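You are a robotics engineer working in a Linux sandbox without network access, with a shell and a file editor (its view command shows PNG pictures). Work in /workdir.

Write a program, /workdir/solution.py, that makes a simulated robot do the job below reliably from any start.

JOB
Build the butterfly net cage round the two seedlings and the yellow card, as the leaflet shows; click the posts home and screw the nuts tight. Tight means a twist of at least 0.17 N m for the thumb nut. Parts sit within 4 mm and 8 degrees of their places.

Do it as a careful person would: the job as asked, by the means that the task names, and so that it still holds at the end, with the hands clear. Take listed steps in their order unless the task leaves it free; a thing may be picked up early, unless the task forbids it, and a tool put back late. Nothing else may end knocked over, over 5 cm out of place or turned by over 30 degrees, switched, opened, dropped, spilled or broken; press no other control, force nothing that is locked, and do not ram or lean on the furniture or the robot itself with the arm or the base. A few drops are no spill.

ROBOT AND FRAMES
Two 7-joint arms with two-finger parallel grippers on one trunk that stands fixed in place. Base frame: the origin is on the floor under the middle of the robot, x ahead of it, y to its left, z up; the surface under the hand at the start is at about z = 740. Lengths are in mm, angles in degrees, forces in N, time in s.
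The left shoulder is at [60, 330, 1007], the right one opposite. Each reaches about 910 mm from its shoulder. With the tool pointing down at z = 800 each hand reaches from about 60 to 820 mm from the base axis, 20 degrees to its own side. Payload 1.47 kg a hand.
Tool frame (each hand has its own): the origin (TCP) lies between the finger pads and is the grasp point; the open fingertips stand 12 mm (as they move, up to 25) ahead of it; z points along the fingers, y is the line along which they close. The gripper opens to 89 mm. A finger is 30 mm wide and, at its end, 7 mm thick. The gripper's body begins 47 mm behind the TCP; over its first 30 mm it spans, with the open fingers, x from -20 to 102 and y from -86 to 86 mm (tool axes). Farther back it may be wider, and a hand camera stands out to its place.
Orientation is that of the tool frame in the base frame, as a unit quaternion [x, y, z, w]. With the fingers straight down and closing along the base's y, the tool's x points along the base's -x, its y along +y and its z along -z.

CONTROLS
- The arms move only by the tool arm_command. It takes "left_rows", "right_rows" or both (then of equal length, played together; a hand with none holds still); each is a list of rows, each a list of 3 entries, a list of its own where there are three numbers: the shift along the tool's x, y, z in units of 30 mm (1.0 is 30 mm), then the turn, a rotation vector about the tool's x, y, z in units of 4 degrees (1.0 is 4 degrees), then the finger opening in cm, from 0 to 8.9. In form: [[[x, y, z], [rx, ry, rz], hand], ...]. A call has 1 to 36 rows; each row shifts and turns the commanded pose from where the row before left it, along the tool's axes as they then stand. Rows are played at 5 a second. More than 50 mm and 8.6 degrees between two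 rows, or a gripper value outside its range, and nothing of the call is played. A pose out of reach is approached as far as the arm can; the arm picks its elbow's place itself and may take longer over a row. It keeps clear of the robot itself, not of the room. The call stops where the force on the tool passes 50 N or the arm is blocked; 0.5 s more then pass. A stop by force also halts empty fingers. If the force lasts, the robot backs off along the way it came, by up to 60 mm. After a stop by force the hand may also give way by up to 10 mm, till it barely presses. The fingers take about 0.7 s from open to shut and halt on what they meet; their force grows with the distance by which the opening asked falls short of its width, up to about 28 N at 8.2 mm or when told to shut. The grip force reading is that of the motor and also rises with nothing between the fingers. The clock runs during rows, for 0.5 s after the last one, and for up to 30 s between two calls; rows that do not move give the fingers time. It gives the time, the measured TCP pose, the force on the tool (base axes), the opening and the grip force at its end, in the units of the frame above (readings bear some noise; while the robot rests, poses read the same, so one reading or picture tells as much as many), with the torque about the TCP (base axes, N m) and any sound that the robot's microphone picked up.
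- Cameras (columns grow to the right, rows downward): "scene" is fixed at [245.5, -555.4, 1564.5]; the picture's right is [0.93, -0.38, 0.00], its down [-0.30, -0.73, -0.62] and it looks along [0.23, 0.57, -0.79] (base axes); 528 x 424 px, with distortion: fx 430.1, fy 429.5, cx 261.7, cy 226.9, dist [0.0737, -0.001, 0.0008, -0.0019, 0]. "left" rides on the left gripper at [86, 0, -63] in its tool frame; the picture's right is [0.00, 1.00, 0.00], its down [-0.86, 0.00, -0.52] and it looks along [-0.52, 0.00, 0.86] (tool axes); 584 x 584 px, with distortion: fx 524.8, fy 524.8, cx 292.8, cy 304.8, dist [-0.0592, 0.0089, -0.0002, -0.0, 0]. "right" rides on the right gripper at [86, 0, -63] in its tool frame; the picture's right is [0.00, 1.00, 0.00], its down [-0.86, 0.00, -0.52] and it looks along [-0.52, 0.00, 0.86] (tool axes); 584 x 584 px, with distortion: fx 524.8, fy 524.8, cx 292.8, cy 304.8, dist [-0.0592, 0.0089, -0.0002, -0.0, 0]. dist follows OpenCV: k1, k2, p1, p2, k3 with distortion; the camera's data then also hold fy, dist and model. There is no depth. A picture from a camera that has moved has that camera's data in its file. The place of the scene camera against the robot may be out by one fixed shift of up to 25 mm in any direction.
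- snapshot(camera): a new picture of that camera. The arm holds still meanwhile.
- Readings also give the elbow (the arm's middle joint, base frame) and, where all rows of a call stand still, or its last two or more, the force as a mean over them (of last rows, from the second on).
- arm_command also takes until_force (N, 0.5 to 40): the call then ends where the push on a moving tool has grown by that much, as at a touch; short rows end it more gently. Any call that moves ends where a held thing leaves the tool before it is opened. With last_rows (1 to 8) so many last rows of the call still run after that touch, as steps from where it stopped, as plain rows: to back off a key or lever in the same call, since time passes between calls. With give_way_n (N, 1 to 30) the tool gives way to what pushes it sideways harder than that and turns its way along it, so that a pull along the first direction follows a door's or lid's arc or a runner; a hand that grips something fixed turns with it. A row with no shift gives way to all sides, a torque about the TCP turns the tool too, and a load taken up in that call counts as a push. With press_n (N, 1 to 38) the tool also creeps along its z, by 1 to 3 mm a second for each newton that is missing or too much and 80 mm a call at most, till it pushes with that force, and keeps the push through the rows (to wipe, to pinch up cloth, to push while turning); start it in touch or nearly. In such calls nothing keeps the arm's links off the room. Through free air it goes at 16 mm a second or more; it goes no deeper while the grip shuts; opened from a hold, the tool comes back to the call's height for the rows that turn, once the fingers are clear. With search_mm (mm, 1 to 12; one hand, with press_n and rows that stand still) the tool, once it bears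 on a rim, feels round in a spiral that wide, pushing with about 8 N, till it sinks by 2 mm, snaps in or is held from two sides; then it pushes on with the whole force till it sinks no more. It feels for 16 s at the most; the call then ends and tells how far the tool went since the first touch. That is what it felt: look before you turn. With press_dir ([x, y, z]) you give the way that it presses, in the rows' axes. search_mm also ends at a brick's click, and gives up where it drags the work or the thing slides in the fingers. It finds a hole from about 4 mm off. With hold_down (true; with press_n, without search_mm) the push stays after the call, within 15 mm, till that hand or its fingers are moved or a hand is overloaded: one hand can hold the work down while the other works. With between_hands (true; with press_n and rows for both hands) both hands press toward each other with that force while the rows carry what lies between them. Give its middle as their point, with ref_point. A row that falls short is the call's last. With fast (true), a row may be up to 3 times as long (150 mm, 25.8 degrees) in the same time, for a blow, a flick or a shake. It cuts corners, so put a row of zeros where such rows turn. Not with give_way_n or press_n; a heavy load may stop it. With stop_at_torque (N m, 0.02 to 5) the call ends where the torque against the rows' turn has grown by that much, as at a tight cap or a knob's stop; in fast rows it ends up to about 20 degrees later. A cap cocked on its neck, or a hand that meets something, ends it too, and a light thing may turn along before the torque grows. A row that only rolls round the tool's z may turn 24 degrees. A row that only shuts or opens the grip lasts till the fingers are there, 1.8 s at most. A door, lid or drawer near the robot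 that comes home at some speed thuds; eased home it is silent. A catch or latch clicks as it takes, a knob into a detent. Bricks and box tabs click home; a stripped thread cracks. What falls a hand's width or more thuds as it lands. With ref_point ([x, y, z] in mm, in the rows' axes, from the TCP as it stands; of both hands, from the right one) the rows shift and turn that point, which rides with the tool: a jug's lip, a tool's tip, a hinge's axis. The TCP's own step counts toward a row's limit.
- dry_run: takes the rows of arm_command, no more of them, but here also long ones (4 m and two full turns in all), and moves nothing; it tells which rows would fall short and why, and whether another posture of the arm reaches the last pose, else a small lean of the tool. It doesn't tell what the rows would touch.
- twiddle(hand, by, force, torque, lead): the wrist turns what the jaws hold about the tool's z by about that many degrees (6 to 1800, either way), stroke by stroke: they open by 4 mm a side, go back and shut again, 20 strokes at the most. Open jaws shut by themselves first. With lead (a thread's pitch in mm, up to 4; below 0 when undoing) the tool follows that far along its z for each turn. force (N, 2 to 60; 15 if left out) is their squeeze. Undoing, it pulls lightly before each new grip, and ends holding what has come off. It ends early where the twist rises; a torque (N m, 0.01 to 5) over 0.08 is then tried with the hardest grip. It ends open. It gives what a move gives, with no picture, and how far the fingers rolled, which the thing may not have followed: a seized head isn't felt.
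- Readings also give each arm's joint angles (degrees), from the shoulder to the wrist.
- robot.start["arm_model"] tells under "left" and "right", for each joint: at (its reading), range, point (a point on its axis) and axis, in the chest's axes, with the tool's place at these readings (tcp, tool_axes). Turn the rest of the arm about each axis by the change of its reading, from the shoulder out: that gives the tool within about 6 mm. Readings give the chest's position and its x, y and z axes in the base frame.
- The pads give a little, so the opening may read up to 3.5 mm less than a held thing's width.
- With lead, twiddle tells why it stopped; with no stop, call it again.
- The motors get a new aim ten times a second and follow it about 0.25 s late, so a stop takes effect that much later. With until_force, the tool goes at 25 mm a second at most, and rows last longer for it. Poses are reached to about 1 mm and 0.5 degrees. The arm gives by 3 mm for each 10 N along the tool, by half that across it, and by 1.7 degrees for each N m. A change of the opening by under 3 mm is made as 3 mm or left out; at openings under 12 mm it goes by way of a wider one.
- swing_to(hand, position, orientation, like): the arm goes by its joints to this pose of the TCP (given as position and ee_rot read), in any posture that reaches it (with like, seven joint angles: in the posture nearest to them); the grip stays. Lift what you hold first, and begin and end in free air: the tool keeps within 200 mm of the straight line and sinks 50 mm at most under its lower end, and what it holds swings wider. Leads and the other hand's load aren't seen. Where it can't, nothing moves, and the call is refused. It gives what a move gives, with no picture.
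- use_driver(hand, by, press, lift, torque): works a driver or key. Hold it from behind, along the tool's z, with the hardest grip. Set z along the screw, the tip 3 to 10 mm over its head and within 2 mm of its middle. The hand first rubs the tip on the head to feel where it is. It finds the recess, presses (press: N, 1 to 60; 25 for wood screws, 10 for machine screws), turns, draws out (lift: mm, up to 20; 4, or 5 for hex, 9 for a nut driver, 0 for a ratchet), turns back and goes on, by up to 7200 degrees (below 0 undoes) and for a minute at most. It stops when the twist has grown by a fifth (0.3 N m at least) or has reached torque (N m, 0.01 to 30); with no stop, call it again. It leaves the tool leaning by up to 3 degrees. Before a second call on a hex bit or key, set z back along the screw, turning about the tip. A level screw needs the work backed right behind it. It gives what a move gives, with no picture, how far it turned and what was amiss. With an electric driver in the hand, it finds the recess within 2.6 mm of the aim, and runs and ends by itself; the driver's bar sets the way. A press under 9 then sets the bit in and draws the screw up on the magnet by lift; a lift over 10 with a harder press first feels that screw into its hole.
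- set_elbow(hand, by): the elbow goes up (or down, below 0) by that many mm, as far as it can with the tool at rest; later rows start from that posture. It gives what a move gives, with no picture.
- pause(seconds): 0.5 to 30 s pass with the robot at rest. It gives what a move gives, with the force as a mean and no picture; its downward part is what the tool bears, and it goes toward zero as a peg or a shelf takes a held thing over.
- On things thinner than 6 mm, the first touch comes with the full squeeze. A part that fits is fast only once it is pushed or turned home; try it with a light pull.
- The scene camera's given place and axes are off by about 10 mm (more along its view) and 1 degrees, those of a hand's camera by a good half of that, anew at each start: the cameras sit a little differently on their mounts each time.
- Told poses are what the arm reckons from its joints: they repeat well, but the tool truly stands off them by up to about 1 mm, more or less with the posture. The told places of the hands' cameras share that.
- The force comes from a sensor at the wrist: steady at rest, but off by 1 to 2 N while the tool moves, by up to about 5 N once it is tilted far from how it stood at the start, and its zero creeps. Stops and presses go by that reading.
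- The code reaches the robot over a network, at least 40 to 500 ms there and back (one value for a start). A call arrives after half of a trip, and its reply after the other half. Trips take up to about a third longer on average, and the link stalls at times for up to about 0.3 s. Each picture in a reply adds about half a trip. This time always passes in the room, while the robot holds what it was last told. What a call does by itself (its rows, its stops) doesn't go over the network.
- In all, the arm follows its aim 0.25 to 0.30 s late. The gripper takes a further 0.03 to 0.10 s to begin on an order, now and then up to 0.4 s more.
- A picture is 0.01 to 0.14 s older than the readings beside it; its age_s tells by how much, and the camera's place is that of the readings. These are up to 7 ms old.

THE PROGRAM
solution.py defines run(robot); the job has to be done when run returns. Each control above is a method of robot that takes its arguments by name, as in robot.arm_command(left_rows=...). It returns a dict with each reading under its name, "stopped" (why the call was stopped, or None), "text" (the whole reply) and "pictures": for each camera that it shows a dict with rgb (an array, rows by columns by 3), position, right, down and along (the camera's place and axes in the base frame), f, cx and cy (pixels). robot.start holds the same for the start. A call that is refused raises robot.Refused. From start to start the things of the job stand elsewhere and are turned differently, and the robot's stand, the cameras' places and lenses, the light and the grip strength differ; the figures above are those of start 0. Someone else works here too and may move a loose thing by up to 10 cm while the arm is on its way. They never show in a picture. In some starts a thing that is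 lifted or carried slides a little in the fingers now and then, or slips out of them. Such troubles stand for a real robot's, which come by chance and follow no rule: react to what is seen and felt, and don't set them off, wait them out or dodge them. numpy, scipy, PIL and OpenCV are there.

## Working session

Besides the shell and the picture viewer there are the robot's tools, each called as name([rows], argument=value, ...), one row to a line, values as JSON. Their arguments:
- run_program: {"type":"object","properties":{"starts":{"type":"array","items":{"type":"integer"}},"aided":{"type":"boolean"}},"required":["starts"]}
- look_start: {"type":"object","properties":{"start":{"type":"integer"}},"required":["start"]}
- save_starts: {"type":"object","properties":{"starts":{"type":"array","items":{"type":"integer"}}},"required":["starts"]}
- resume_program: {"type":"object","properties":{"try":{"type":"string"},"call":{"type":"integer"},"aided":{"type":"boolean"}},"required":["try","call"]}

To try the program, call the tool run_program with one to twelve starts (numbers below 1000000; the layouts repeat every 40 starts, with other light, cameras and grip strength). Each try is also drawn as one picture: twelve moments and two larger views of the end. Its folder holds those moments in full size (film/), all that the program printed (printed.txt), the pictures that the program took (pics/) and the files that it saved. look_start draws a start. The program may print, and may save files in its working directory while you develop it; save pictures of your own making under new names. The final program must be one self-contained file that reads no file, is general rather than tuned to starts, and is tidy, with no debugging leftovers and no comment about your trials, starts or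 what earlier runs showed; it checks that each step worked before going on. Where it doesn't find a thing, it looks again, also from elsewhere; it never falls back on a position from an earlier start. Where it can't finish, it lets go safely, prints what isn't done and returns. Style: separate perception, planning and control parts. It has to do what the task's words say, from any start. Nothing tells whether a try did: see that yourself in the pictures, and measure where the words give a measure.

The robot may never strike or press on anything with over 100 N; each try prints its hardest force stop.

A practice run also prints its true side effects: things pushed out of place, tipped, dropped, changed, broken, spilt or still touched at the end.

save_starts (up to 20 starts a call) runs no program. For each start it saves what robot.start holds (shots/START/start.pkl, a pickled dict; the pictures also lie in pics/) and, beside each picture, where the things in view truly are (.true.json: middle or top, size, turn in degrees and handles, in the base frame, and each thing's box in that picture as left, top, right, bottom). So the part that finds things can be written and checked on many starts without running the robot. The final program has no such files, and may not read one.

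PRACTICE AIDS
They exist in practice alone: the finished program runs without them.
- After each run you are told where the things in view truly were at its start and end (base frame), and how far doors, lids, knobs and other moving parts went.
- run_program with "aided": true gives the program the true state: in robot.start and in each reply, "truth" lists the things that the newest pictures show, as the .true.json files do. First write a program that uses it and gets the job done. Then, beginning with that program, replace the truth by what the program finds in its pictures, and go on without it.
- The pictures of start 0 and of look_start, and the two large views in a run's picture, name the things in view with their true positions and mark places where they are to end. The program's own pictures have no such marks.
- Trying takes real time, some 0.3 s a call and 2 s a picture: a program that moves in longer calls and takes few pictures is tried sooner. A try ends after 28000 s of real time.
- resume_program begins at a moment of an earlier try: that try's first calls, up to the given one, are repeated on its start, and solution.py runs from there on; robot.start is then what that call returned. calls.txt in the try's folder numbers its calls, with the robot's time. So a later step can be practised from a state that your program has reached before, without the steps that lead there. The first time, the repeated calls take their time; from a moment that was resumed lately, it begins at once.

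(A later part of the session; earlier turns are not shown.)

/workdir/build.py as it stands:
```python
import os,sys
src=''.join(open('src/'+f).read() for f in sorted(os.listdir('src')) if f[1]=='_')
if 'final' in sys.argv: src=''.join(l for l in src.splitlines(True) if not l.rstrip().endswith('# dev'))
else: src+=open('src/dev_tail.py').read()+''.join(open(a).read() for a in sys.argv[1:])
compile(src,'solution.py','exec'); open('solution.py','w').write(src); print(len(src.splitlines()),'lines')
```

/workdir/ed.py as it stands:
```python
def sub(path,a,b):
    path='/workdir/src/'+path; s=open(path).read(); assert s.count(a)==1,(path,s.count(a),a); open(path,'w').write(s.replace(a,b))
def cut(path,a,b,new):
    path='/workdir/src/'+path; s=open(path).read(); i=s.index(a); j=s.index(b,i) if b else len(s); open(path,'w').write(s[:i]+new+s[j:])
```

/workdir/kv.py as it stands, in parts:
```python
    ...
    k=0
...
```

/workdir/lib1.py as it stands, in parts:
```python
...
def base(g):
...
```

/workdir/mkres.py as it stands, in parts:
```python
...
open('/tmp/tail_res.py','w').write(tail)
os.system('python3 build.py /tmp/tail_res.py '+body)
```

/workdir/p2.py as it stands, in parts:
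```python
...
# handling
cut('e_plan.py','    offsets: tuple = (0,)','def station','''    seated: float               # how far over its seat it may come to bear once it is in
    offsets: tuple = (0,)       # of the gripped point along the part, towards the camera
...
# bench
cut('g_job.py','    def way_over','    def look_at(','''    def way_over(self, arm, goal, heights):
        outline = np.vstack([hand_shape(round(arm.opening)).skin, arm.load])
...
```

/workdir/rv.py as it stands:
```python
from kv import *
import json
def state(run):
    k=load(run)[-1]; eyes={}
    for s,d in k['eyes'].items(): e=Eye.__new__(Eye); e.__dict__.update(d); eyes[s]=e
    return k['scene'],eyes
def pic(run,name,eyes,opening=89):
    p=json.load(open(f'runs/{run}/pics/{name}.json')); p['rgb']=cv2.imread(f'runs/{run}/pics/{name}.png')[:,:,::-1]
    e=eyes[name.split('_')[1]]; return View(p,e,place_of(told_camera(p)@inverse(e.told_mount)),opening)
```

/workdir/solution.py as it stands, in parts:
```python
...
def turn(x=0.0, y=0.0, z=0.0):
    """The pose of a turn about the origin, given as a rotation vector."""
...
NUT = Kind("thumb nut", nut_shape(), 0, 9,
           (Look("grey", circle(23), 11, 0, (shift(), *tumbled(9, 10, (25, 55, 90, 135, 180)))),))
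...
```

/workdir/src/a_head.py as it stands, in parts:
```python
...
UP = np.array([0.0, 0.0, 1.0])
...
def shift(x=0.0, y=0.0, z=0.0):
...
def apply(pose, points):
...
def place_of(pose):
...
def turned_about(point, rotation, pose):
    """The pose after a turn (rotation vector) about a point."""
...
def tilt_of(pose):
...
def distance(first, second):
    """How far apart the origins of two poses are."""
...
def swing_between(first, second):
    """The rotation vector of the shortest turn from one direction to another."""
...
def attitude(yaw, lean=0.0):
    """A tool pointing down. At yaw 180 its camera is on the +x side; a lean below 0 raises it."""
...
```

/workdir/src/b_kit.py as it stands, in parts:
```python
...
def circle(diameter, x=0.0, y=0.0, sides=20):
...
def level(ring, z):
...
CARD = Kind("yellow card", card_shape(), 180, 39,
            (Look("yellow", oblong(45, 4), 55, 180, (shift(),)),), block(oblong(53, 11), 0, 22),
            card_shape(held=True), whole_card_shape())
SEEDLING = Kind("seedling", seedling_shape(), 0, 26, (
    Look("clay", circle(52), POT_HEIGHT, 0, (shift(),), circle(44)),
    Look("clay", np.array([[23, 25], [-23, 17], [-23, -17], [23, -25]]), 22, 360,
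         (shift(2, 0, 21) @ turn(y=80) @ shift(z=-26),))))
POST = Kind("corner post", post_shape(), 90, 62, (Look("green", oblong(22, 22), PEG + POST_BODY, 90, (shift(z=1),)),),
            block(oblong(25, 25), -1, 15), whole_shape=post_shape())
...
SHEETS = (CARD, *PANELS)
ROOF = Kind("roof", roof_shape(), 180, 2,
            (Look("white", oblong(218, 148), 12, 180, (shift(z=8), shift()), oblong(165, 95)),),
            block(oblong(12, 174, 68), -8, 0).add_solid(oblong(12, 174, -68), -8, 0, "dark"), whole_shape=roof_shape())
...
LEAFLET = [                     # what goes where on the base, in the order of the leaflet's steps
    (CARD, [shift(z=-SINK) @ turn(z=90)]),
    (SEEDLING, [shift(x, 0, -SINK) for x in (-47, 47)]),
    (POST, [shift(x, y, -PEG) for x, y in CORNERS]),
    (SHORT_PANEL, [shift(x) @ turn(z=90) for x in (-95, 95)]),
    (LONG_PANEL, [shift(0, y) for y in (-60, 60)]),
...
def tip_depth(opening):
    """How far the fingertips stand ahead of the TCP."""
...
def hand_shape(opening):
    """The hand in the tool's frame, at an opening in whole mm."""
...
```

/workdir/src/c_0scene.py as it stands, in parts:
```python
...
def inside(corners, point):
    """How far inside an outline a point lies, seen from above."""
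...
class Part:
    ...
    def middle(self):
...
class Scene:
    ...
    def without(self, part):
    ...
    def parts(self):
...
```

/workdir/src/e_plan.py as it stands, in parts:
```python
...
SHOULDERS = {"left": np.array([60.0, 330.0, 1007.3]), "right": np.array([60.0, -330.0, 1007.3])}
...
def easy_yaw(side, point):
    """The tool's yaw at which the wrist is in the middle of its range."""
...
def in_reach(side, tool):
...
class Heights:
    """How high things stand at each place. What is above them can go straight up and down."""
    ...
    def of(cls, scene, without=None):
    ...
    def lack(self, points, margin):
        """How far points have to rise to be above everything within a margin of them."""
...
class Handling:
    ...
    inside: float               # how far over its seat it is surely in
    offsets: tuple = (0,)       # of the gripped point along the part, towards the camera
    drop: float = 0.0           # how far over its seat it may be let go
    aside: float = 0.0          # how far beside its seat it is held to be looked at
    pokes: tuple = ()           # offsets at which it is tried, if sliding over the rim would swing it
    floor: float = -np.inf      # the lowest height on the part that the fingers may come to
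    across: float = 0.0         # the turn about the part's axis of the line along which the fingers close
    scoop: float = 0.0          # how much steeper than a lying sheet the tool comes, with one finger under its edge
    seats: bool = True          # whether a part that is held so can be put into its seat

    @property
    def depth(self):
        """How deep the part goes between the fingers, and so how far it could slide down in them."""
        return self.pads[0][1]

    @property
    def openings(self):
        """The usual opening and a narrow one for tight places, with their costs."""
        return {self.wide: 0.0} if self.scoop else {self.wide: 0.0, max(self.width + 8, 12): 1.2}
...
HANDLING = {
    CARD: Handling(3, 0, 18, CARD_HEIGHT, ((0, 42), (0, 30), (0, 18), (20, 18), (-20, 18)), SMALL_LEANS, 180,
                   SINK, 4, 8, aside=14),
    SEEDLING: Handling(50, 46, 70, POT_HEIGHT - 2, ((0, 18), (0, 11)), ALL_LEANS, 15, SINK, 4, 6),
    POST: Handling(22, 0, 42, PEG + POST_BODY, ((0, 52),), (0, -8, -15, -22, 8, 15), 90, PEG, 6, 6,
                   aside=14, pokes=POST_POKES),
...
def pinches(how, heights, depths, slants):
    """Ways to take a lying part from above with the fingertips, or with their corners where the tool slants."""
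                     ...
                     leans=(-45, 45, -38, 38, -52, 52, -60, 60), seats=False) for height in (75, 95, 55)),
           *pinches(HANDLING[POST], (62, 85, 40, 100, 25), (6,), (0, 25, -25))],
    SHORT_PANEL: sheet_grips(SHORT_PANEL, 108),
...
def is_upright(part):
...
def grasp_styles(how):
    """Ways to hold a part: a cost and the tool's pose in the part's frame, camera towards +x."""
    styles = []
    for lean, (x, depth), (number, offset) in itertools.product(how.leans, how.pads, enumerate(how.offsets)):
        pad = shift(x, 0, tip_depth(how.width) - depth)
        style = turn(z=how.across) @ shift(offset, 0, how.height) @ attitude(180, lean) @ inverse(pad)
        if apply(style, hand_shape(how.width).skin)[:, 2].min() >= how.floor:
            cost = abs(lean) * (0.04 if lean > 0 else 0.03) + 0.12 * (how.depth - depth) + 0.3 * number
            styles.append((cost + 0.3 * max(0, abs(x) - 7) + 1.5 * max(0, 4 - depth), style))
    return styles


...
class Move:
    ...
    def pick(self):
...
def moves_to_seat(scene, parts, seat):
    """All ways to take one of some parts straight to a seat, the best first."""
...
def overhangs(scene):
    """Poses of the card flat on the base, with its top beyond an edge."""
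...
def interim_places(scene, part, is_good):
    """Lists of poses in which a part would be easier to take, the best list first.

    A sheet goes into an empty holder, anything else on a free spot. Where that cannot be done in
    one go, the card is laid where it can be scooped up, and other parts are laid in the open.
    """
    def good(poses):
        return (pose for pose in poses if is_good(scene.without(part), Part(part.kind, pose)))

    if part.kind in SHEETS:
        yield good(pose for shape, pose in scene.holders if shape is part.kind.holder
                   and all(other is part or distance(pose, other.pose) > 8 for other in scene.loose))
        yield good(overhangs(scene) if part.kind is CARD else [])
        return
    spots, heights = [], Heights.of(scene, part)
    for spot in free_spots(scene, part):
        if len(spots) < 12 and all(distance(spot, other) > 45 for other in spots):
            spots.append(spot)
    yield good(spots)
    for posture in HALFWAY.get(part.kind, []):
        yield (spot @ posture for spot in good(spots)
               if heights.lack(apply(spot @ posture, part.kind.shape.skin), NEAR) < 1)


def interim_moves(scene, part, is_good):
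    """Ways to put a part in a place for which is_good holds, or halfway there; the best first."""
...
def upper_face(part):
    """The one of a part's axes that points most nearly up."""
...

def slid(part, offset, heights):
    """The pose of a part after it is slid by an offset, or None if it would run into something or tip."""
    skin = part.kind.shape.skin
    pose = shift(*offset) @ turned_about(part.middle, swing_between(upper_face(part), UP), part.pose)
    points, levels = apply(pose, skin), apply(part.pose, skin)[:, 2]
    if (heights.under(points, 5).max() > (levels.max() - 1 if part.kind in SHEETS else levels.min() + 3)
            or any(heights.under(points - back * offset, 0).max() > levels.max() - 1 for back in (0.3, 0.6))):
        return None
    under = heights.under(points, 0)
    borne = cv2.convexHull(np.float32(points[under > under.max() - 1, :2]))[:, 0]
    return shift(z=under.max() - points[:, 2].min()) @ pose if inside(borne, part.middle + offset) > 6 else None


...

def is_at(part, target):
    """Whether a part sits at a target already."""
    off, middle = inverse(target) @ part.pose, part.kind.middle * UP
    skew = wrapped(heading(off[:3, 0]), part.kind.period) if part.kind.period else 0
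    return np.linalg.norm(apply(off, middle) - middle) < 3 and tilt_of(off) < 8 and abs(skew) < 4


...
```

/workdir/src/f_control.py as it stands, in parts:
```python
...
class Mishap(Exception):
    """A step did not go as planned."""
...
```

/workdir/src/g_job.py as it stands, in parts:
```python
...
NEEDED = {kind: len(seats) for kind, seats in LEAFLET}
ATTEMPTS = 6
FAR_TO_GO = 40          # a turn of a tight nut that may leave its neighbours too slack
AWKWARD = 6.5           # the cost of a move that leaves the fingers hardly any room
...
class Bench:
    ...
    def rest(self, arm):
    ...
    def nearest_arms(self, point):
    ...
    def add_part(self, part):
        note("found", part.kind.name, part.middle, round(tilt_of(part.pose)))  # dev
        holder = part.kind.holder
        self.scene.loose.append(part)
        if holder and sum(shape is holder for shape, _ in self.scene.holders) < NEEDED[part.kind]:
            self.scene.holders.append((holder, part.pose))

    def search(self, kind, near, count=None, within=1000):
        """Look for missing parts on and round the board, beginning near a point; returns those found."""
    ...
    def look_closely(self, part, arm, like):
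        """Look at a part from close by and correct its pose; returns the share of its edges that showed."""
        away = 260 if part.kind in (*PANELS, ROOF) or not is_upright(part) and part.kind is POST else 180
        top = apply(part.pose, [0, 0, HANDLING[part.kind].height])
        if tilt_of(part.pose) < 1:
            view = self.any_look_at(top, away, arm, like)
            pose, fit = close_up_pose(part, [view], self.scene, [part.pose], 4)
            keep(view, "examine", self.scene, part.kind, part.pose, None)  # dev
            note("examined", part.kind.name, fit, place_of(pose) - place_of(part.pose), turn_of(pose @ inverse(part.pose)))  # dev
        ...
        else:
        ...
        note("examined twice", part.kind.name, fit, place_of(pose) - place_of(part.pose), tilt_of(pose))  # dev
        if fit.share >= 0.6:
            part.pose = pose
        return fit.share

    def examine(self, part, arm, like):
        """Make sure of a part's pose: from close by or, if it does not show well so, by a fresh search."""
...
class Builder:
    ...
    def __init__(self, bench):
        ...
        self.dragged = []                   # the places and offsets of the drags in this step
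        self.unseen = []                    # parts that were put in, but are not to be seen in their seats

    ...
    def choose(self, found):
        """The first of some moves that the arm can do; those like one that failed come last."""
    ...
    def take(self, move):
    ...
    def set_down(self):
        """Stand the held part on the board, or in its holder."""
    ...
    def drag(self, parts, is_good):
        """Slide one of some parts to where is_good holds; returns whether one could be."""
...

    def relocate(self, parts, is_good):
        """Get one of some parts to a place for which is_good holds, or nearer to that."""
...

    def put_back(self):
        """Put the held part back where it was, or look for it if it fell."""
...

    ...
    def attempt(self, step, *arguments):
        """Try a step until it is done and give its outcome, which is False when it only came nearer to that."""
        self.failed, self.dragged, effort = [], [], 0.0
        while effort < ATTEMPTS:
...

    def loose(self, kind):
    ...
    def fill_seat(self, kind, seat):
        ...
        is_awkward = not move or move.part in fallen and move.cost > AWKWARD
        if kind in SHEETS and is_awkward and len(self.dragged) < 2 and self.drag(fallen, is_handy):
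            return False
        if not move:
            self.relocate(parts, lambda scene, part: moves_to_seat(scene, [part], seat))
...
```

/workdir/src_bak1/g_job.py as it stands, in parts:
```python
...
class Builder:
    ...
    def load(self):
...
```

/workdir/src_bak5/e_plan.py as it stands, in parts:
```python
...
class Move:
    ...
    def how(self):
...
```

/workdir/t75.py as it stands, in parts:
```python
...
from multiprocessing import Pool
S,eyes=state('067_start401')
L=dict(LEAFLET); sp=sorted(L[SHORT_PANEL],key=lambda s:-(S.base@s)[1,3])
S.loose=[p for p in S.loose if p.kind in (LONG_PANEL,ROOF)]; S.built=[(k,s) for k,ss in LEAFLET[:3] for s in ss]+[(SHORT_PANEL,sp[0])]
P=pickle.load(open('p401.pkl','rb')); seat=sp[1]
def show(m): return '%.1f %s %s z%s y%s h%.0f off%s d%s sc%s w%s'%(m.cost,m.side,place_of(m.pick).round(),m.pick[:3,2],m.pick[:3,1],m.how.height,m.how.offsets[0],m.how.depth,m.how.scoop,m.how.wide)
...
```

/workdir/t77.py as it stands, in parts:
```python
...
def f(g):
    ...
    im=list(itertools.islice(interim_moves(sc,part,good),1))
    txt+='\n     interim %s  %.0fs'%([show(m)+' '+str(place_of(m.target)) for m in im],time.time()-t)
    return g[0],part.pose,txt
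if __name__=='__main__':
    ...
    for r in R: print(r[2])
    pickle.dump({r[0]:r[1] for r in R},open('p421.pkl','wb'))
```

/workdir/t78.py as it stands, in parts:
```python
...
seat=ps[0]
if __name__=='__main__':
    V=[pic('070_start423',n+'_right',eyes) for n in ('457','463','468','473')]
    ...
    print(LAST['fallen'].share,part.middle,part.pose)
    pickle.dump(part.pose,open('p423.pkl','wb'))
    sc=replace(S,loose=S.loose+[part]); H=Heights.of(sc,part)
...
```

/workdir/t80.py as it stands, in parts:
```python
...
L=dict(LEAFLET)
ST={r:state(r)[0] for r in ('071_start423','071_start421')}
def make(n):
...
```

```bash
cd /workdir && cp -r src src_bak12 && cat > e1.py <<'EOF'
from ed import sub
sub('e_plan.py','''    seats: bool = True          # whether a part that is held so can be put into its seat
''','''    seats: bool = True          # whether a part that is held so can be put into its seat
    risk: float = 0.0           # the cost of a hold that is less sure than others
''')
sub('e_plan.py','''           *pinches(HANDLING[POST], (62, 85, 40, 100, 25), (6,), (0, 25, -25))],''',
'''           *pinches(HANDLING[POST], (62, 85, 40, 100, 25), (6,), (0, 25, -25, 45, -45)),
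           *pinches(replace(HANDLING[POST], risk=4), (14, 109), (6,), (0, 25, -25, 45, -45, 55, -55, 65, -65))],''')
sub('e_plan.py','''            styles.append((cost + 0.3 * max(0, abs(x) - 7) + 1.5 * max(0, 4 - depth), style))''',
'''            styles.append((cost + how.risk + 0.3 * max(0, abs(x) - 7) + 1.5 * max(0, 4 - depth), style))''')
sub('e_plan.py','''    A sheet goes into an empty holder, anything else on a free spot. Where that cannot be done in
    one go, the card is laid where it can be scooped up, and other parts are laid in the open.
''','''    The card is laid where it can be scooped up, or else goes into an empty holder as a panel does.
    Anything else is stood on a free spot or, where that cannot be done in one go, laid in the open.
''')
sub('e_plan.py','''        yield good(pose for shape, pose in scene.holders if shape is part.kind.holder
                   and all(other is part or distance(pose, other.pose) > 8 for other in scene.loose))
        yield good(overhangs(scene) if part.kind is CARD else [])
''','''        yield good(overhangs(scene) if part.kind is CARD else [])
        yield good(pose for shape, pose in scene.holders if shape is part.kind.holder
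                   and all(other is part or distance(pose, other.pose) > 8 for other in scene.loose))
''')
s=open('src/e_plan.py').read()
a=s.index('def slid(part, offset, heights):'); b=s.index('def is_at(part, target):')
s=s[:a]+'''def laid_flat(part, offset, heights):
    """The pose of a part that is shifted by an offset and lies flat on what is there, or None if it would tip."""
    pose = shift(*offset) @ turned_about(part.middle, swing_between(upper_face(part), UP), part.pose)
    points = apply(pose, part.kind.shape.skin)
    under = heights.under(points, 0)
    borne = cv2.convexHull(np.float32(points[under > under.max() - 1, :2]))[:, 0]
    return shift(z=under.max() - points[:, 2].min()) @ pose if inside(borne, part.middle + offset) > 6 else None


def settled(scene, part):
    """A part's pose, put right if it is a sheet that seems to lie all but flat."""
    if part.kind in SHEETS and not is_upright(part):
        flat, skin = laid_flat(part, 0 * UP, Heights.of(scene, part)), part.kind.shape.skin
        if flat is not None and np.abs(apply(flat, skin) - apply(part.pose, skin)).max() < 4:
            return flat
    return part.pose


def slid(part, offset, heights):
    """The pose of a part after it is slid by an offset, or None if it would run into something or tip."""
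    pose, skin = laid_flat(part, offset, heights), part.kind.shape.skin
    if pose is None:
        return None
    points, levels = apply(pose, skin), apply(part.pose, skin)[:, 2]
    bump = levels.max() - 1 if part.kind in SHEETS else levels.min() + 3
    ways = [(points, 5), (points - 0.3 * offset, 0), (points - 0.6 * offset, 0)]
    return None if any(heights.under(*way).max() > bump for way in ways) else pose


def pressing_poses(part, thickness, heights):
    """Ways to put shut fingers on a lying part, at its middle or else further out: the spot, the arm and its pose."""
    steps = [(0, size / 3, -size / 3) if size > 40 else (0,) for size in np.ptp(part.kind.shape.skin, axis=0)]
    for step in itertools.product(*steps):
        spot = part.middle + part.pose[:3, :3] @ step
        for lean, by, side in itertools.product((0, -20, 20, -40, -55), (0, -45, 45, -90, 90, -22, 22), SHOULDERS):
            tool = attitude(easy_yaw(side, spot) + by, lean)
            tool = shift(*(spot + thickness / 2 * UP - apply(tool, [13 * np.sign(lean), 0, tip_depth(0)]))) @ tool
            if can_press(side, tool, heights):
                yield spot, side, tool


def can_press(side, tool, heights):
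    return in_reach(side, tool) and heights.lack(apply(tool, hand_shape(0).skin), 5) < -1


def drags(scene, part, is_good):
    """Ways to slide a lying part with shut fingers until is_good holds: the arm, its first pose and the offset."""
    def is_borne(spot, offset):
        return np.allclose(spot, part.middle) or heights.lack(np.array([spot, spot + offset]), 0, min) > -thickness - 3

    face = upper_face(part)
    thickness = np.ptp(apply(part.pose, part.kind.shape.skin) @ face)
    if face[2] < 0.8 or thickness > 26 or part.kind is ROOF:
        return
    heights = Heights.of(scene, part)
    starts = list(pressing_poses(part, thickness, heights))
    for offset in (offset for length in (25, 40, 60, 85, 110) for offset in level(circle(2 * length, sides=16), 0)):
        end = slid(part, offset, heights)
        if end is None:
            continue
        rise = max(0, apply(end, part.kind.middle * UP)[2] - part.middle[2])
        for spot, side, tool in starts:
            way = (shift(*(offset * k + rise * UP)) @ tool for k in (0.33, 0.67, 1))
            if is_borne(spot, offset) and all(can_press(side, pose, heights) for pose in way):
                if is_good(scene.without(part), Part(part.kind, end)):
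                    yield side, tool, offset
                break


'''+s[b:]
s=s.replace('''        return np.allclose(spot, part.middle) or heights.lack(np.array([spot, spot + offset]), 0, min) > -thickness - 3
''','''        gap = spot[2] - thickness / 2 - heights.under(np.array([spot, spot + offset]), 0).min()
        return gap < 3 or np.allclose(spot, part.middle)
''')
open('src/e_plan.py','w').write(s)

s=open('src/g_job.py').read()
a=s.index('    def relocate(self, parts, is_good):'); b=s.index('    def put_back(self):')
s=s[:a]+'''    def carry(self, parts, is_good):
        """Set one of some parts down where is_good holds, or halfway there; returns whether one could be."""
        for part in parts:
            if move := self.choose(interim_moves(self.scene, part, is_good)):
                self.take(move)
                self.set_down()
                return True
        return False

    def relocate(self, parts, is_good):
        """Get one of some parts to a place for which is_good holds, or nearer to that."""
        if self.carry(parts, is_good) or parts[0].kind in SHEETS and self.drag(parts, is_good):
            return
        for part in parts:
            self.bench.examine(part, self.bench.nearest_arms(part.middle)[0], None)
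            if self.carry([part], is_good):
                return
        if not self.drag(parts, can_be_picked):
            raise Mishap(f"no {parts[0].kind.name} can be got at")

'''+s[b:]
open('src/g_job.py','w').write(s)
sub('g_job.py','''        if kind in SHEETS and is_awkward and len(self.dragged) < 2 and self.drag(fallen, is_handy):
            return False
''','''        if kind in SHEETS and is_awkward and self.easings < EASINGS:
            self.easings += 1
            if self.drag(fallen, is_handy) or kind is CARD and self.carry(fallen, is_handy):
                return False
''')
sub('g_job.py','''        self.unseen = []                    # parts''','''        self.easings = 0                    # how often a handier place for a sheet was sought in this step
        self.unseen = []                    # parts''')
sub('g_job.py','''self.failed, self.dragged, effort = [], [], 0.0''','''self.failed, self.dragged, self.easings, effort = [], [], 0, 0.0''')
sub('g_job.py','''ATTEMPTS = 6
''','''ATTEMPTS, EASINGS = 6, 4
''')
sub('g_job.py','''        holder = part.kind.holder
        self.scene.loose.append(part)
''','''        holder, part.pose = part.kind.holder, settled(self.scene, part)
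        self.scene.loose.append(part)
''')
sub('g_job.py','''        if fit.share >= 0.6:
            part.pose = pose
        return fit.share
''','''        if fit.share >= 0.6:
            part.pose = settled(self.scene.without(part), Part(part.kind, pose))
        return fit.share
''')
EOF
python3 e1.py && cat > t82.py <<'EOF'
from rv import *
import time
from multiprocessing import Pool
import t78
S,eyes=state('071_start421')
S.loose=[p for p in S.loose if p.kind is not CARD]
seat=dict(LEAFLET)[CARD][0]
P=pickle.load(open('p421.pkl','rb'))
def show(m): return '%.1f %s %s z%s h%.0f off%s d%s sc%s -> %s tilt %.0f'%(m.cost,m.side,place_of(m.pick).round(),m.pick[:3,2],m.how.height,m.how.offsets[0],m.how.depth,m.how.scoop,place_of(m.target).round(),tilt_of(m.target))
def f(k):
    t=time.time()
    if k=='post':
        part=Part(POST,pickle.load(open('p423.pkl','rb'))); sc=replace(t78.S,loose=t78.S.loose+[part]); good=lambda s,p:moves_to_seat(s,[p],t78.seat)
        im=list(itertools.islice(interim_moves(sc,part,good),3)); t1=time.time()-t
        d=next(drags(sc,part,can_be_picked),None)
        return 'post %s %.0fs\n drag %s %.0fs'%([show(m) for m in im],t1,d and (d[0],place_of(d[1]),d[1][:3,2],d[2]),time.time()-t)
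    part=Part(CARD,P[k]); part.pose=settled(S,part); sc=replace(S,loose=S.loose+[part])
    ms=moves_to_seat(sc,[part],seat)
    handy=lambda s,p:any(m.cost<AWKWARD-1 for m in moves_to_seat(s,[p],seat))
    d=next(drags(sc,part,handy),None); t1=time.time()-t
    txt='%s mid %s face %s n=%d %s\n   drag %s %.0fs'%(k,part.middle,upper_face(part),len(ms),[show(m) for m in ms[:1]],d and (d[0],place_of(d[1]),d[2]),t1)
    im=list(itertools.islice(interim_moves(sc,part,handy),1))
    return txt+'\n   interim %s  %.0fs'%([show(m) for m in im],time.time()-t)
if __name__=='__main__':
    for r in Pool(2).imap(f,['136_right','post','205_left']): print(r,flush=True)
EOF
time python3 t82.py
```

```text
136_right mid [486.32 -52.47 763.98] face [-0.05 -0.32  0.95] n=0 []
   drag None 45s
   interim ['12.1 left [478. -44. 793.] z[ 0.29 -0.32 -0.9 ] h53 off0 d1.3 sc0.0 -> [-60.  29.   2.] tilt 90']  68s
post ['10.9 left [ 575. -184.  782.] z[ 0.81  0.11 -0.57] h14 off0 d6 sc0.0 -> [-16. 159.  -7.] tilt 90', '11.0 left [ 575. -184.  782.] z[ 0.81  0.11 -0.57] h14 off0 d6 sc0.0 -> [ 44. 159.  -7.] tilt 90', '11.2 left [ 575. -184.  782.] z[ 0.81  0.11 -0.57] h14 off0 d6 sc0.0 -> [264. 119.  -7.] tilt 90'] 3s
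 drag ('right', array([ 583.69, -183.4 ,  798.3 ]), array([ 0.62,  0.17, -0.77]), array([-17.68,  17.68,   0.  ])) 3s
205_left mid [448.16  10.92 769.04] face [-0. -0.  1.] n=9 ['6.6 right [413.  40. 784.] z[ 0.48 -0.52 -0.71] h78 off0.0 d13 sc45 -> [  0.   0. -13.] tilt 0']
   drag None 100s
   interim ['12.0 left [443.  24. 791.] z[ 0.  0. -1.] h53 off0 d1.3 sc0.0 -> [-60.  29.   2.] tilt 90']  117s
real	2m1.058s
user	3m6.566s
sys	0m0.325s
```

```bash
cd /workdir && diff src_bak12/g_job.py src/g_job.py; grep -n "def settled\|def pressing_poses\|risk" src/e_plan.py; sed -n 96,112p runs/070_start421/calls.txt; echo; sed -n 396,412p runs/070_start423/calls.txt
```

```text
15c15
< ATTEMPTS = 6
---
> ATTEMPTS, EASINGS = 6, 4
160c160
<         holder = part.kind.holder
---
>         holder, part.pose = part.kind.holder, settled(self.scene, part)
229c229
<             part.pose = pose
---
>             part.pose = settled(self.scene.without(part), Part(part.kind, pose))
285a286
>         self.easings = 0                    # how often a handier place for a sheet was sought in this step
524a526,534
>     def carry(self, parts, is_good):
>         """Set one of some parts down where is_good holds, or halfway there; returns whether one could be."""
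>         for part in parts:
>             if move := self.choose(interim_moves(self.scene, part, is_good)):
>                 self.take(move)
>                 self.set_down()
>                 return True
>         return False
> 
527c537
<         if parts[0].kind in SHEETS and self.drag(parts, is_good):
---
>         if self.carry(parts, is_good) or parts[0].kind in SHEETS and self.drag(parts, is_good):
529,535c539,541
<         for look_again, part in itertools.product((False, True), parts):
<             if look_again:
<                 self.bench.examine(part, self.bench.nearest_arms(part.middle)[0], None)
<             move = self.choose(interim_moves(self.scene, part, is_good))
<             if move:
<                 self.take(move)
<                 self.set_down()
---
>         for part in parts:
>             self.bench.examine(part, self.bench.nearest_arms(part.middle)[0], None)
>             if self.carry([part], is_good):
572c578
<         self.failed, self.dragged, effort = [], [], 0.0
---
>         self.failed, self.dragged, self.easings, effort = [], [], 0, 0.0
616,617c622,625
<         if kind in SHEETS and is_awkward and len(self.dragged) < 2 and self.drag(fallen, is_handy):
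<             return False
---
>         if kind in SHEETS and is_awkward and self.easings < EASINGS:
>             self.easings += 1
>             if self.drag(fallen, is_handy) or kind is CARD and self.carry(fallen, is_handy):
>                 return False
134:    risk: float = 0.0           # the cost of a hold that is less sure than others
198:           *pinches(replace(HANDLING[POST], risk=4), (14, 109), (6,), (0, 25, -25, 45, -45, 55, -55, 65, -65))],
228:            styles.append((cost + how.risk + 0.3 * max(0, abs(x) - 7) + 1.5 * max(0, 4 - depth), style))
436:def settled(scene, part):
456:def pressing_poses(part, thickness, heights):
96 120.4 s arm_command
97 121.4 s arm_command
98 122.4 s arm_command
99 125.5 s arm_command
100 126.5 s arm_command
101 127.5 s arm_command
102 128.5 s arm_command
103 129.6 s arm_command
104 130.6 s arm_command
105 131.8 s arm_command
106 132.0 s dry_run
107 132.8 s arm_command
108 138.0 s arm_command
109 139.6 s arm_command
110 139.8 s dry_run
111 139.9 s dry_run
112 143.8 s arm_command

396 636.6 s arm_command
397 637.9 s arm_command
398 639.2 s arm_command
399 640.5 s arm_command
400 641.7 s arm_command
401 643.4 s arm_command
402 643.8 s dry_run
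403 644.9 s arm_command
404 647.9 s arm_command
405 649.8 s arm_command
406 650.2 s dry_run
407 650.6 s dry_run
408 655.9 s arm_command
409 657.1 s arm_command
410 658.8 s arm_command
411 659.1 s snapshot
412 659.7 s dry_run
```

```bash
cd /workdir && cat > x_r421.py <<'EOF'
def body(bench, builder):
    S = bench.scene; L = dict(LEAFLET)
    S.loose = [p for p in S.loose if p.kind is not CARD]
    bench.search(CARD, place_of(bench.arms['right'].pose))
    builder.attempt(builder.complete_seat, CARD, L[CARD][0])
    print("seated", builder.unseen)
    for a in bench.arms.values(): bench.rest(a)
EOF
cat > x_r423.py <<'EOF'
def body(bench, builder):
    S = bench.scene; L = dict(LEAFLET)
    S.loose = [p for p in S.loose if p.kind not in (CARD, SEEDLING, POST)]
    ps = sorted(L[POST], key=lambda s: np.linalg.norm(place_of(S.base @ s)[:2] - [606, 75]))
    S.built = [(k, s) for k, ss in LEAFLET[:2] for s in ss] + [(POST, s) for s in ps[1:]]
    bench.search(POST, place_of(bench.arms['right'].pose))
    builder.attempt(builder.complete_seat, POST, ps[0])
    print("seated", builder.unseen)
    for a in bench.arms.values(): bench.rest(a)
EOF
python3 mkres.py 071_start421 999 x_r421.py
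```

```text
2730 lines
state 85 thumb nut
```

resume_program(try="070_start421", call=109)

```text
start 421: the program ran to its end; ended at 331 s after 111 calls; force stops 0; side effects: none; picture: runs/072_start421/film.png
truly, at the start (base frame, mm): yellow pest card middle [489.0, -285.0, 789.0], turned -90.0 degrees; cauliflower seedling middle [432.0, 239.0, 794.0], turned -75.0 degrees; cauliflower seedling middle [451.0, 384.0, 794.0], turned 17.0 degrees; long net panel middle [629.0, -190.0, 799.0], turned -90.0 degrees; long net panel middle [574.0, -190.0, 799.0], turned -90.0 degrees; short net panel middle [519.0, -155.0, 799.0], turned -90.0 degrees; short net panel middle [464.0, -155.0, 799.0], turned -90.0 degrees; net roof middle [579.0, 355.0, 771.0], turned -90.0 degrees; corner post middle [379.0, -90.0, 814.0], turned -90.0 degrees; corner post middle [379.0, -155.0, 814.0], turned -90.0 degrees; corner post middle [379.0, -220.0, 814.0], turned -90.0 degrees; corner post middle [379.0, -285.0, 814.0], turned -90.0 degrees; thumb nut middle [321.0, 340.0, 757.0], turned 109.0 degrees; thumb nut middle [469.0, 487.0, 757.0], turned 127.0 degrees; thumb nut middle [323.0, 209.0, 757.0], turned -150.0 degrees; thumb nut middle [397.0, 304.0, 757.0], turned 62.0 degrees
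truly, at the end (base frame, mm): yellow pest card middle [514.0, 80.0, 794.0], turned -180.0 degrees; cauliflower seedling middle [432.0, 239.0, 794.0], turned -75.0 degrees; cauliflower seedling middle [451.0, 384.0, 794.0], turned 17.0 degrees; long net panel middle [629.0, -190.0, 799.0], turned -90.0 degrees; long net panel middle [574.0, -190.0, 799.0], turned -90.0 degrees; short net panel middle [519.0, -155.0, 799.0], turned -90.0 degrees; short net panel middle [464.0, -155.0, 799.0], turned -90.0 degrees; net roof middle [579.0, 355.0, 771.0], turned -90.0 degrees; corner post middle [379.0, -90.0, 814.0], turned -90.0 degrees; corner post middle [379.0, -155.0, 814.0], turned -90.0 degrees; corner post middle [379.0, -220.0, 814.0], turned -90.0 degrees; corner post middle [379.0, -285.0, 814.0], turned -90.0 degrees; thumb nut middle [321.0, 340.0, 757.0], turned 109.0 degrees; thumb nut middle [469.0, 487.0, 757.0], turned 127.0 degrees; thumb nut middle [323.0, 209.0, 757.0], turned -150.0 degrees; thumb nut middle [397.0, 304.0, 757.0], turned 62.0 degrees
seated []
```

```bash
cd /workdir && cut -c1-150 runs/072_start421/log.txt; python3 mkres.py 071_start423 999 x_r423.py
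```

```text
#21 t161 looked round [497.9 -25.5 787.5] 4 [0.98 0.95/281]
#21 t161 found yellow card [487.7 -52.9 763.7] 74
#23 t197 take yellow card left 12.10 [479.2 -44.7 792.9] 109.40 [-19.2 -17.1   0. ] 53 1.30 0.00 45 90.00
#34 t214 examined twice yellow card [0.95 0.91/145] [0.6 0.2 0.3] 74.32
#47 t232 gripped 45.20 [-0.4 -0.1  0.1] [-0.6 -0.2 -0.4] [ 24.  25.  14. 129. -23.   2. -12.]
#52 t239 held [0.93 0.50/29] [-0.2 -0.  -0.1] [0.4 0.3 0. ] 45.20
#60 t251 lowered 1.39 [-0.1  0.   0.3] [ 0.9 -0.5  1.4]
#64 t264 swung left [-25.2 -29.8  -2.5 114.4  -1.4  95.5  -7.7]
#65 t264 take yellow card right 4.40 [405.6  20.2 783.8] -89.85 [  0.1 -45.    0. ] 78.00 13 45 3 0.00
#75 t280 examined twice yellow card [0.93 0.82/142] [ 0.6 -0.7  0.2] 90.51
#87 t296 gripped 12.40 [-1.1 -1.   4.5] [0.1 1.1 2.7] [ 52.  18.   3. 135. -95.  37.  51.]
#88 t299 scooped 49.75 2.80
#93 t307 held [0.90 0.70/18] [ 0.6  0.1 -1.9] [ 0.1 -0.4  0. ] 2.80
#93 t307 cage [1.00 0.97/207] [-0.8 -0.7 -0.1] -0.04
#101 t318 lowered -0.04 [-0.1 -0.3  0.2] [ 0.   0.4 -0. ]
#108 t324 cage [1.00 0.99/334] [-0.1  0.4 -0.1] 0.01
#108 t324 seated yellow card [1.00 0.90/52] [-0.  -0.3 -0. ] [-0.8  0.   0.1]
2732 lines
state 85 thumb nut
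```

resume_program(try="070_start423", call=405)

```text
start 423: the program ran to its end; ended at 843 s after 113 calls; force stops 0; side effects: none; picture: runs/073_start423/film.png
truly, at the start (base frame, mm): yellow pest card middle [639.0, -385.0, 789.0], turned -90.0 degrees; cauliflower seedling middle [589.0, 170.0, 794.0], turned -90.0 degrees; cauliflower seedling middle [568.0, 281.0, 794.0], turned -175.0 degrees; long net panel middle [779.0, -290.0, 799.0], turned -90.0 degrees; long net panel middle [724.0, -290.0, 799.0], turned -90.0 degrees; short net panel middle [669.0, -255.0, 799.0], turned -90.0 degrees; short net panel middle [614.0, -255.0, 799.0], turned -90.0 degrees; net roof middle [729.0, 255.0, 771.0], turned -90.0 degrees; corner post middle [529.0, -190.0, 814.0], turned -90.0 degrees; corner post middle [529.0, -255.0, 814.0], turned -90.0 degrees; corner post middle [529.0, -320.0, 814.0], turned -90.0 degrees; corner post middle [529.0, -385.0, 814.0], turned -90.0 degrees; thumb nut middle [508.0, 50.0, 757.0], turned 42.0 degrees; thumb nut middle [487.0, 373.0, 757.0], turned -89.0 degrees; thumb nut middle [455.0, 122.0, 747.0], turned 102.0 degrees; thumb nut middle [487.0, 251.0, 757.0], turned 21.0 degrees
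truly, at the end (base frame, mm): yellow pest card middle [666.0, -17.0, 794.0], turned 0.0 degrees; cauliflower seedling middle [666.0, 27.0, 799.0], turned -16.0 degrees; cauliflower seedling middle [666.0, -66.0, 799.0], turned 110.0 degrees; long net panel middle [779.0, -290.0, 799.0], turned -90.0 degrees; long net panel middle [724.0, -290.0, 799.0], turned -90.0 degrees; short net panel middle [669.0, -255.0, 799.0], turned -90.0 degrees; short net panel middle [614.0, -256.0, 799.0], turned -90.0 degrees; net roof middle [729.0, 255.0, 771.0], turned -90.0 degrees; corner post middle [726.0, -115.0, 820.0], turned -180.0 degrees; corner post middle [725.0, 75.0, 820.0], turned 1.0 degrees; corner post middle [505.0, -98.0, 813.0], turned 180.0 degrees; corner post middle [606.0, -115.0, 820.0], turned 0.0 degrees; thumb nut middle [508.0, 50.0, 757.0], turned 42.0 degrees; thumb nut middle [455.0, 122.0, 747.0], turned 102.0 degrees; cage board middle [644.0, -20.0, 756.0], turned -90.0 degrees; cage base middle [666.0, -20.0, 759.0], turned -90.0 degrees
ke) >= 0.6:
       ~~~~~~~~~~~~~~~~~^^^^^^^^^^^^^^^^^
  File "solution.py", line 2152, in look_closely
    pose, fit = close_up_pose(part, [view], self.scene, [part.pose], 4)
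                ~~~~~~~~~~~~~^^^^^^^^^^^^^^^^^^^^^^^^^^^^^^^^^^^^^^^^^^
  File "solution.py", line 920, in close_up_pose
    results = [best_pose(part, views, scene, guesses, within)]
               ~~~~~~~~~^^^^^^^^^^^^^^^^^^^^^^^^^^^^^^^^^^^^^
  File "solution.py", line 912, in best_pose
    results.append((fit.share + 0.04 * upright, settled(part.kind, pose, scene), fit))
                                                ~~~~~~~^^^^^^^^^^^^^^^^^^^^^^^^
TypeError: settled() takes 2 positional arguments but 3 were given
```

```bash
cd /workdir && cut -c1-150 runs/073_start423/log.txt | head -24; grep -n "settled" src/*.py; grep -n "def settled" -A16 src/d_mfind.py
python3 - <<'EOF'
import re
for f in ('src/e_plan.py','src/g_job.py'):
    s=open(f).read(); s=re.sub(r'\bsettled\(', 'flattened(', s); open(f,'w').write(s)
s=open('build.py').read()
s=s.replace("if 'final' in sys.argv","""import ast,collections
def _names(body):
    for n in body:
        if isinstance(n,(ast.FunctionDef,ast.ClassDef)): yield n.name
        if isinstance(n,ast.Assign): yield from (y.id for x in n.targets for y in ast.walk(x) if isinstance(y,ast.Name) and isinstance(y.ctx,ast.Store))
_t=ast.parse(src)
for _b in [_t.body]+[c.body for c in _t.body if isinstance(c,ast.ClassDef)]:
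    _d=[k for k,v in collections.Counter(_names(_b)).items() if v>1]; assert not _d,_d
if 'final' in sys.argv""")
open('build.py','w').write(s)
EOF
python3 mkres.py 071_start423 999 x_r423.py; grep -n "flattened\|settled" solution.py
```

```text
#21 t681 looked round [ 562.7 -155.8  769.7] 4 [0.90 0.85/275]
#21 t681 found corner post [ 631.  -177.9  761.2] 90
#23 t693 take corner post left 10.80 [ 571.5 -185.6  781.1] -172.87 [  8.4 -64.5   0. ] 14 6 0.00 22 90.00
#34 t715 examined twice corner post [0.76 0.70/110] [-0.3 -1.  -0.9] 89.26
#48 t736 gripped 22.40 [-1.1  0.4 -0.3] [0.5 0.  0.2] [ 97.  79. -62.  86.  14.  20.  78.]
#53 t746 held [0.83 0.58/52] [ 0.8 -0.1 -0.1] [ 0.4 -1.1  0. ] 22.40
#66 t765 poked 3.47 0.00 0.00
#67 t766 lowered -0.33 [-1.5  1.   4.6] [ 0.3 -0.9 -0.3]
#69 t768 take corner post left 1.80 [505.  -36.8 779.5] 90.00 [38.  0. -0.] 55 7 0.00 22 0.00
#81 t787 examined twice corner post [0.89 0.77/128] [ 0.  -0.5  0.4] 90.15
#93 t808 gripped 22.10 [0.1 0.3 0.3] [-0.4 -0.3  0.3] [ 65.  63. -29.  59.  -1.  89. -45.]
#98 t814 held [0.81 0.68/29] [-0.5  0.1 -1.8] [ 0.2  0.1 -0.2] 22.10
#102 t822 poked 4.01 0.00 0.00
#103 t824 lowered -1.09 [-1.5  1.3  4.3] [-0.2  0.2 -1.1]
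#106 t833 take corner post right 0.10 [505.  -98.  834.6] -90.00 [-0.  0.  0.]
#111 t842 Traceback (most recent call last):
  File "solution.py", line 2720, in run
    try: body(*restore(robot))
         ~~~~^^^^^^^^^^^^^^^^^
  File "solution.py", line 2730, in body
    builder.attempt(builder.complete_seat, POST, ps[0])
    ~~~~~~~~~~~~~~~^^^^^^^^^^^^^^^^^^^^^^^^^^^^^^^^^^^^
  File "solution.py", line 2521, in attempt
    outcome = step(*arguments)
src/d_mfind.py:56:def settled(kind, pose, scene):
src/d_mfind.py:76:            results.append((fit.share + 0.04 * upright, settled(part.kind, pose, scene), fit))
src/e_plan.py:436:def settled(scene, part):
src/g_job.py:160:        holder, part.pose = part.kind.holder, settled(self.scene, part)
src/g_job.py:229:            part.pose = settled(self.scene.without(part), Part(part.kind, pose))
56:def settled(kind, pose, scene):
57-    """A tilted part, raised out of the ground and, if round, turned about its axis so that its y axis is level."""
58-    if tilt_of(pose) < 1:
59-        return pose
60-    ground = min(map(scene.ground, apply(pose, kind.shape.box.corners)))
61-    raised = shift(z=max(0, ground - apply(pose, kind.shape.skin)[:, 2].min())) @ pose
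62-    return raised if kind.period else raised @ turn(z=heading(-pose[2, :2]))
63-
64-
65-def best_pose(part, views, scene, guesses, within=10):
66-    """The best fit of a part near any of some poses. An upright one wins where they are close."""
67-    results = []
68-    for upright in (True, False):
69-        poses = [pose for pose in guesses if (tilt_of(pose) < 1) == upright]
70-        offsets = grid(within, within, 0 if upright or len(views) < 2 else 4)
71-        for guess in likeliest(part.kind.shape, views, poses, offsets, 2 if upright else 5):
72-            pose, fit = fit_part(part, views, scene, guess)
2732 lines
state 85 thumb nut
892:def settled(kind, pose, scene):
912:            results.append((fit.share + 0.04 * upright, settled(part.kind, pose, scene), fit))
1629:def flattened(scene, part):
2100:        holder, part.pose = part.kind.holder, flattened(self.scene, part)
2169:            part.pose = flattened(self.scene.without(part), Part(part.kind, pose))
```

```bash
cd /workdir && cat > t83.py <<'EOF'
from rv import *
import time
from multiprocessing import Pool
S,eyes=state('067_start401')
L=dict(LEAFLET); sp=sorted(L[SHORT_PANEL],key=lambda s:-(S.base@s)[1,3])
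S.loose=[p for p in S.loose if p.kind in (LONG_PANEL,ROOF)]; S.built=[(k,s) for k,ss in LEAFLET[:3] for s in ss]+[(SHORT_PANEL,sp[0])]
P=pickle.load(open('p401.pkl','rb')); seat=sp[1]
def f(k):
    t=time.time()
    if k=='nut':
        out=[]
        for pose in (S.base@shift(0,92,-18), S.base@shift(0,92,-18+12.2)@turn(y=90)@shift(z=-9.5)):
            part=Part(NUT,pose); sc=replace(S,loose=S.loose+[part])
            d=next(drags(sc,part,can_be_picked),None); out.append((np.allclose(flattened(sc,part),pose), d and (d[0],d[1][:3,2],d[2])))
        part=Part(SEEDLING,S.base@shift(0,130,-18)@SEEDLING.looks[1].poses[0]); out.append(next(drags(S,part,can_be_picked),None))
        return k,out,time.time()-t
    part=Part(SHORT_PANEL,P[k]); before=part.middle,tilt_of(part.pose); part.pose=flattened(S,part); sc=replace(S,loose=S.loose+[part])
    ms=moves_to_seat(sc,[part],seat)
    d=next(drags(sc,part,lambda s,p:any(m.cost<AWKWARD-1 for m in moves_to_seat(s,[p],seat))),None)
    return k,before,part.middle,tilt_of(part.pose),ms and ms[0].cost,d and (d[0],place_of(d[1]),d[1][:3,2],d[2]),time.time()-t
if __name__=='__main__':
    for r in Pool(2).imap(f,['510','nut','544']): print(r,flush=True)
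EOF
time timeout 200 python3 t83.py; python3 build.py final && awk 'length>120' solution.py | wc -l; grep -n "note(\| keep(\|LAST\|trace_call\|# dev\|pickle\|open(\|truth\|DEV" solution.py; cp solution.py sol_074.py; cp -r src src_bak13
```

```text
('510', (array([ 653.58, -107.71,  774.31]), np.float64(89.81889798627218)), array([ 653.58, -107.71,  773.76]), np.float64(90.0), [], ('right', array([ 653.58, -107.71,  800.42]), array([ 0.,  0., -1.]), array([-17.68,  17.68,   0.  ])), 14.90707540512085)
('nut', [(True, ('left', array([ 0.6 , -0.23, -0.77]), array([-9.57, 23.1 ,  0.  ]))), (True, ('left', array([ 0.,  0., -1.]), array([-23.1 ,   9.57,   0.  ]))), None], 1.456864595413208)
('544', (array([662.9 , -87.16, 774.39]), np.float64(88.93695097781706)), array([662.9 , -87.16, 773.76]), np.float64(90.00000000000001), [], ('left', array([666.01, -89.31, 803.38]), array([ 0.28, -0.19, -0.94]), array([-23.1 ,   9.57,   0.  ])), 14.46693754196167)
2620 lines
0
real	0m16.390s
user	0m31.176s
sys	0m0.061s
```

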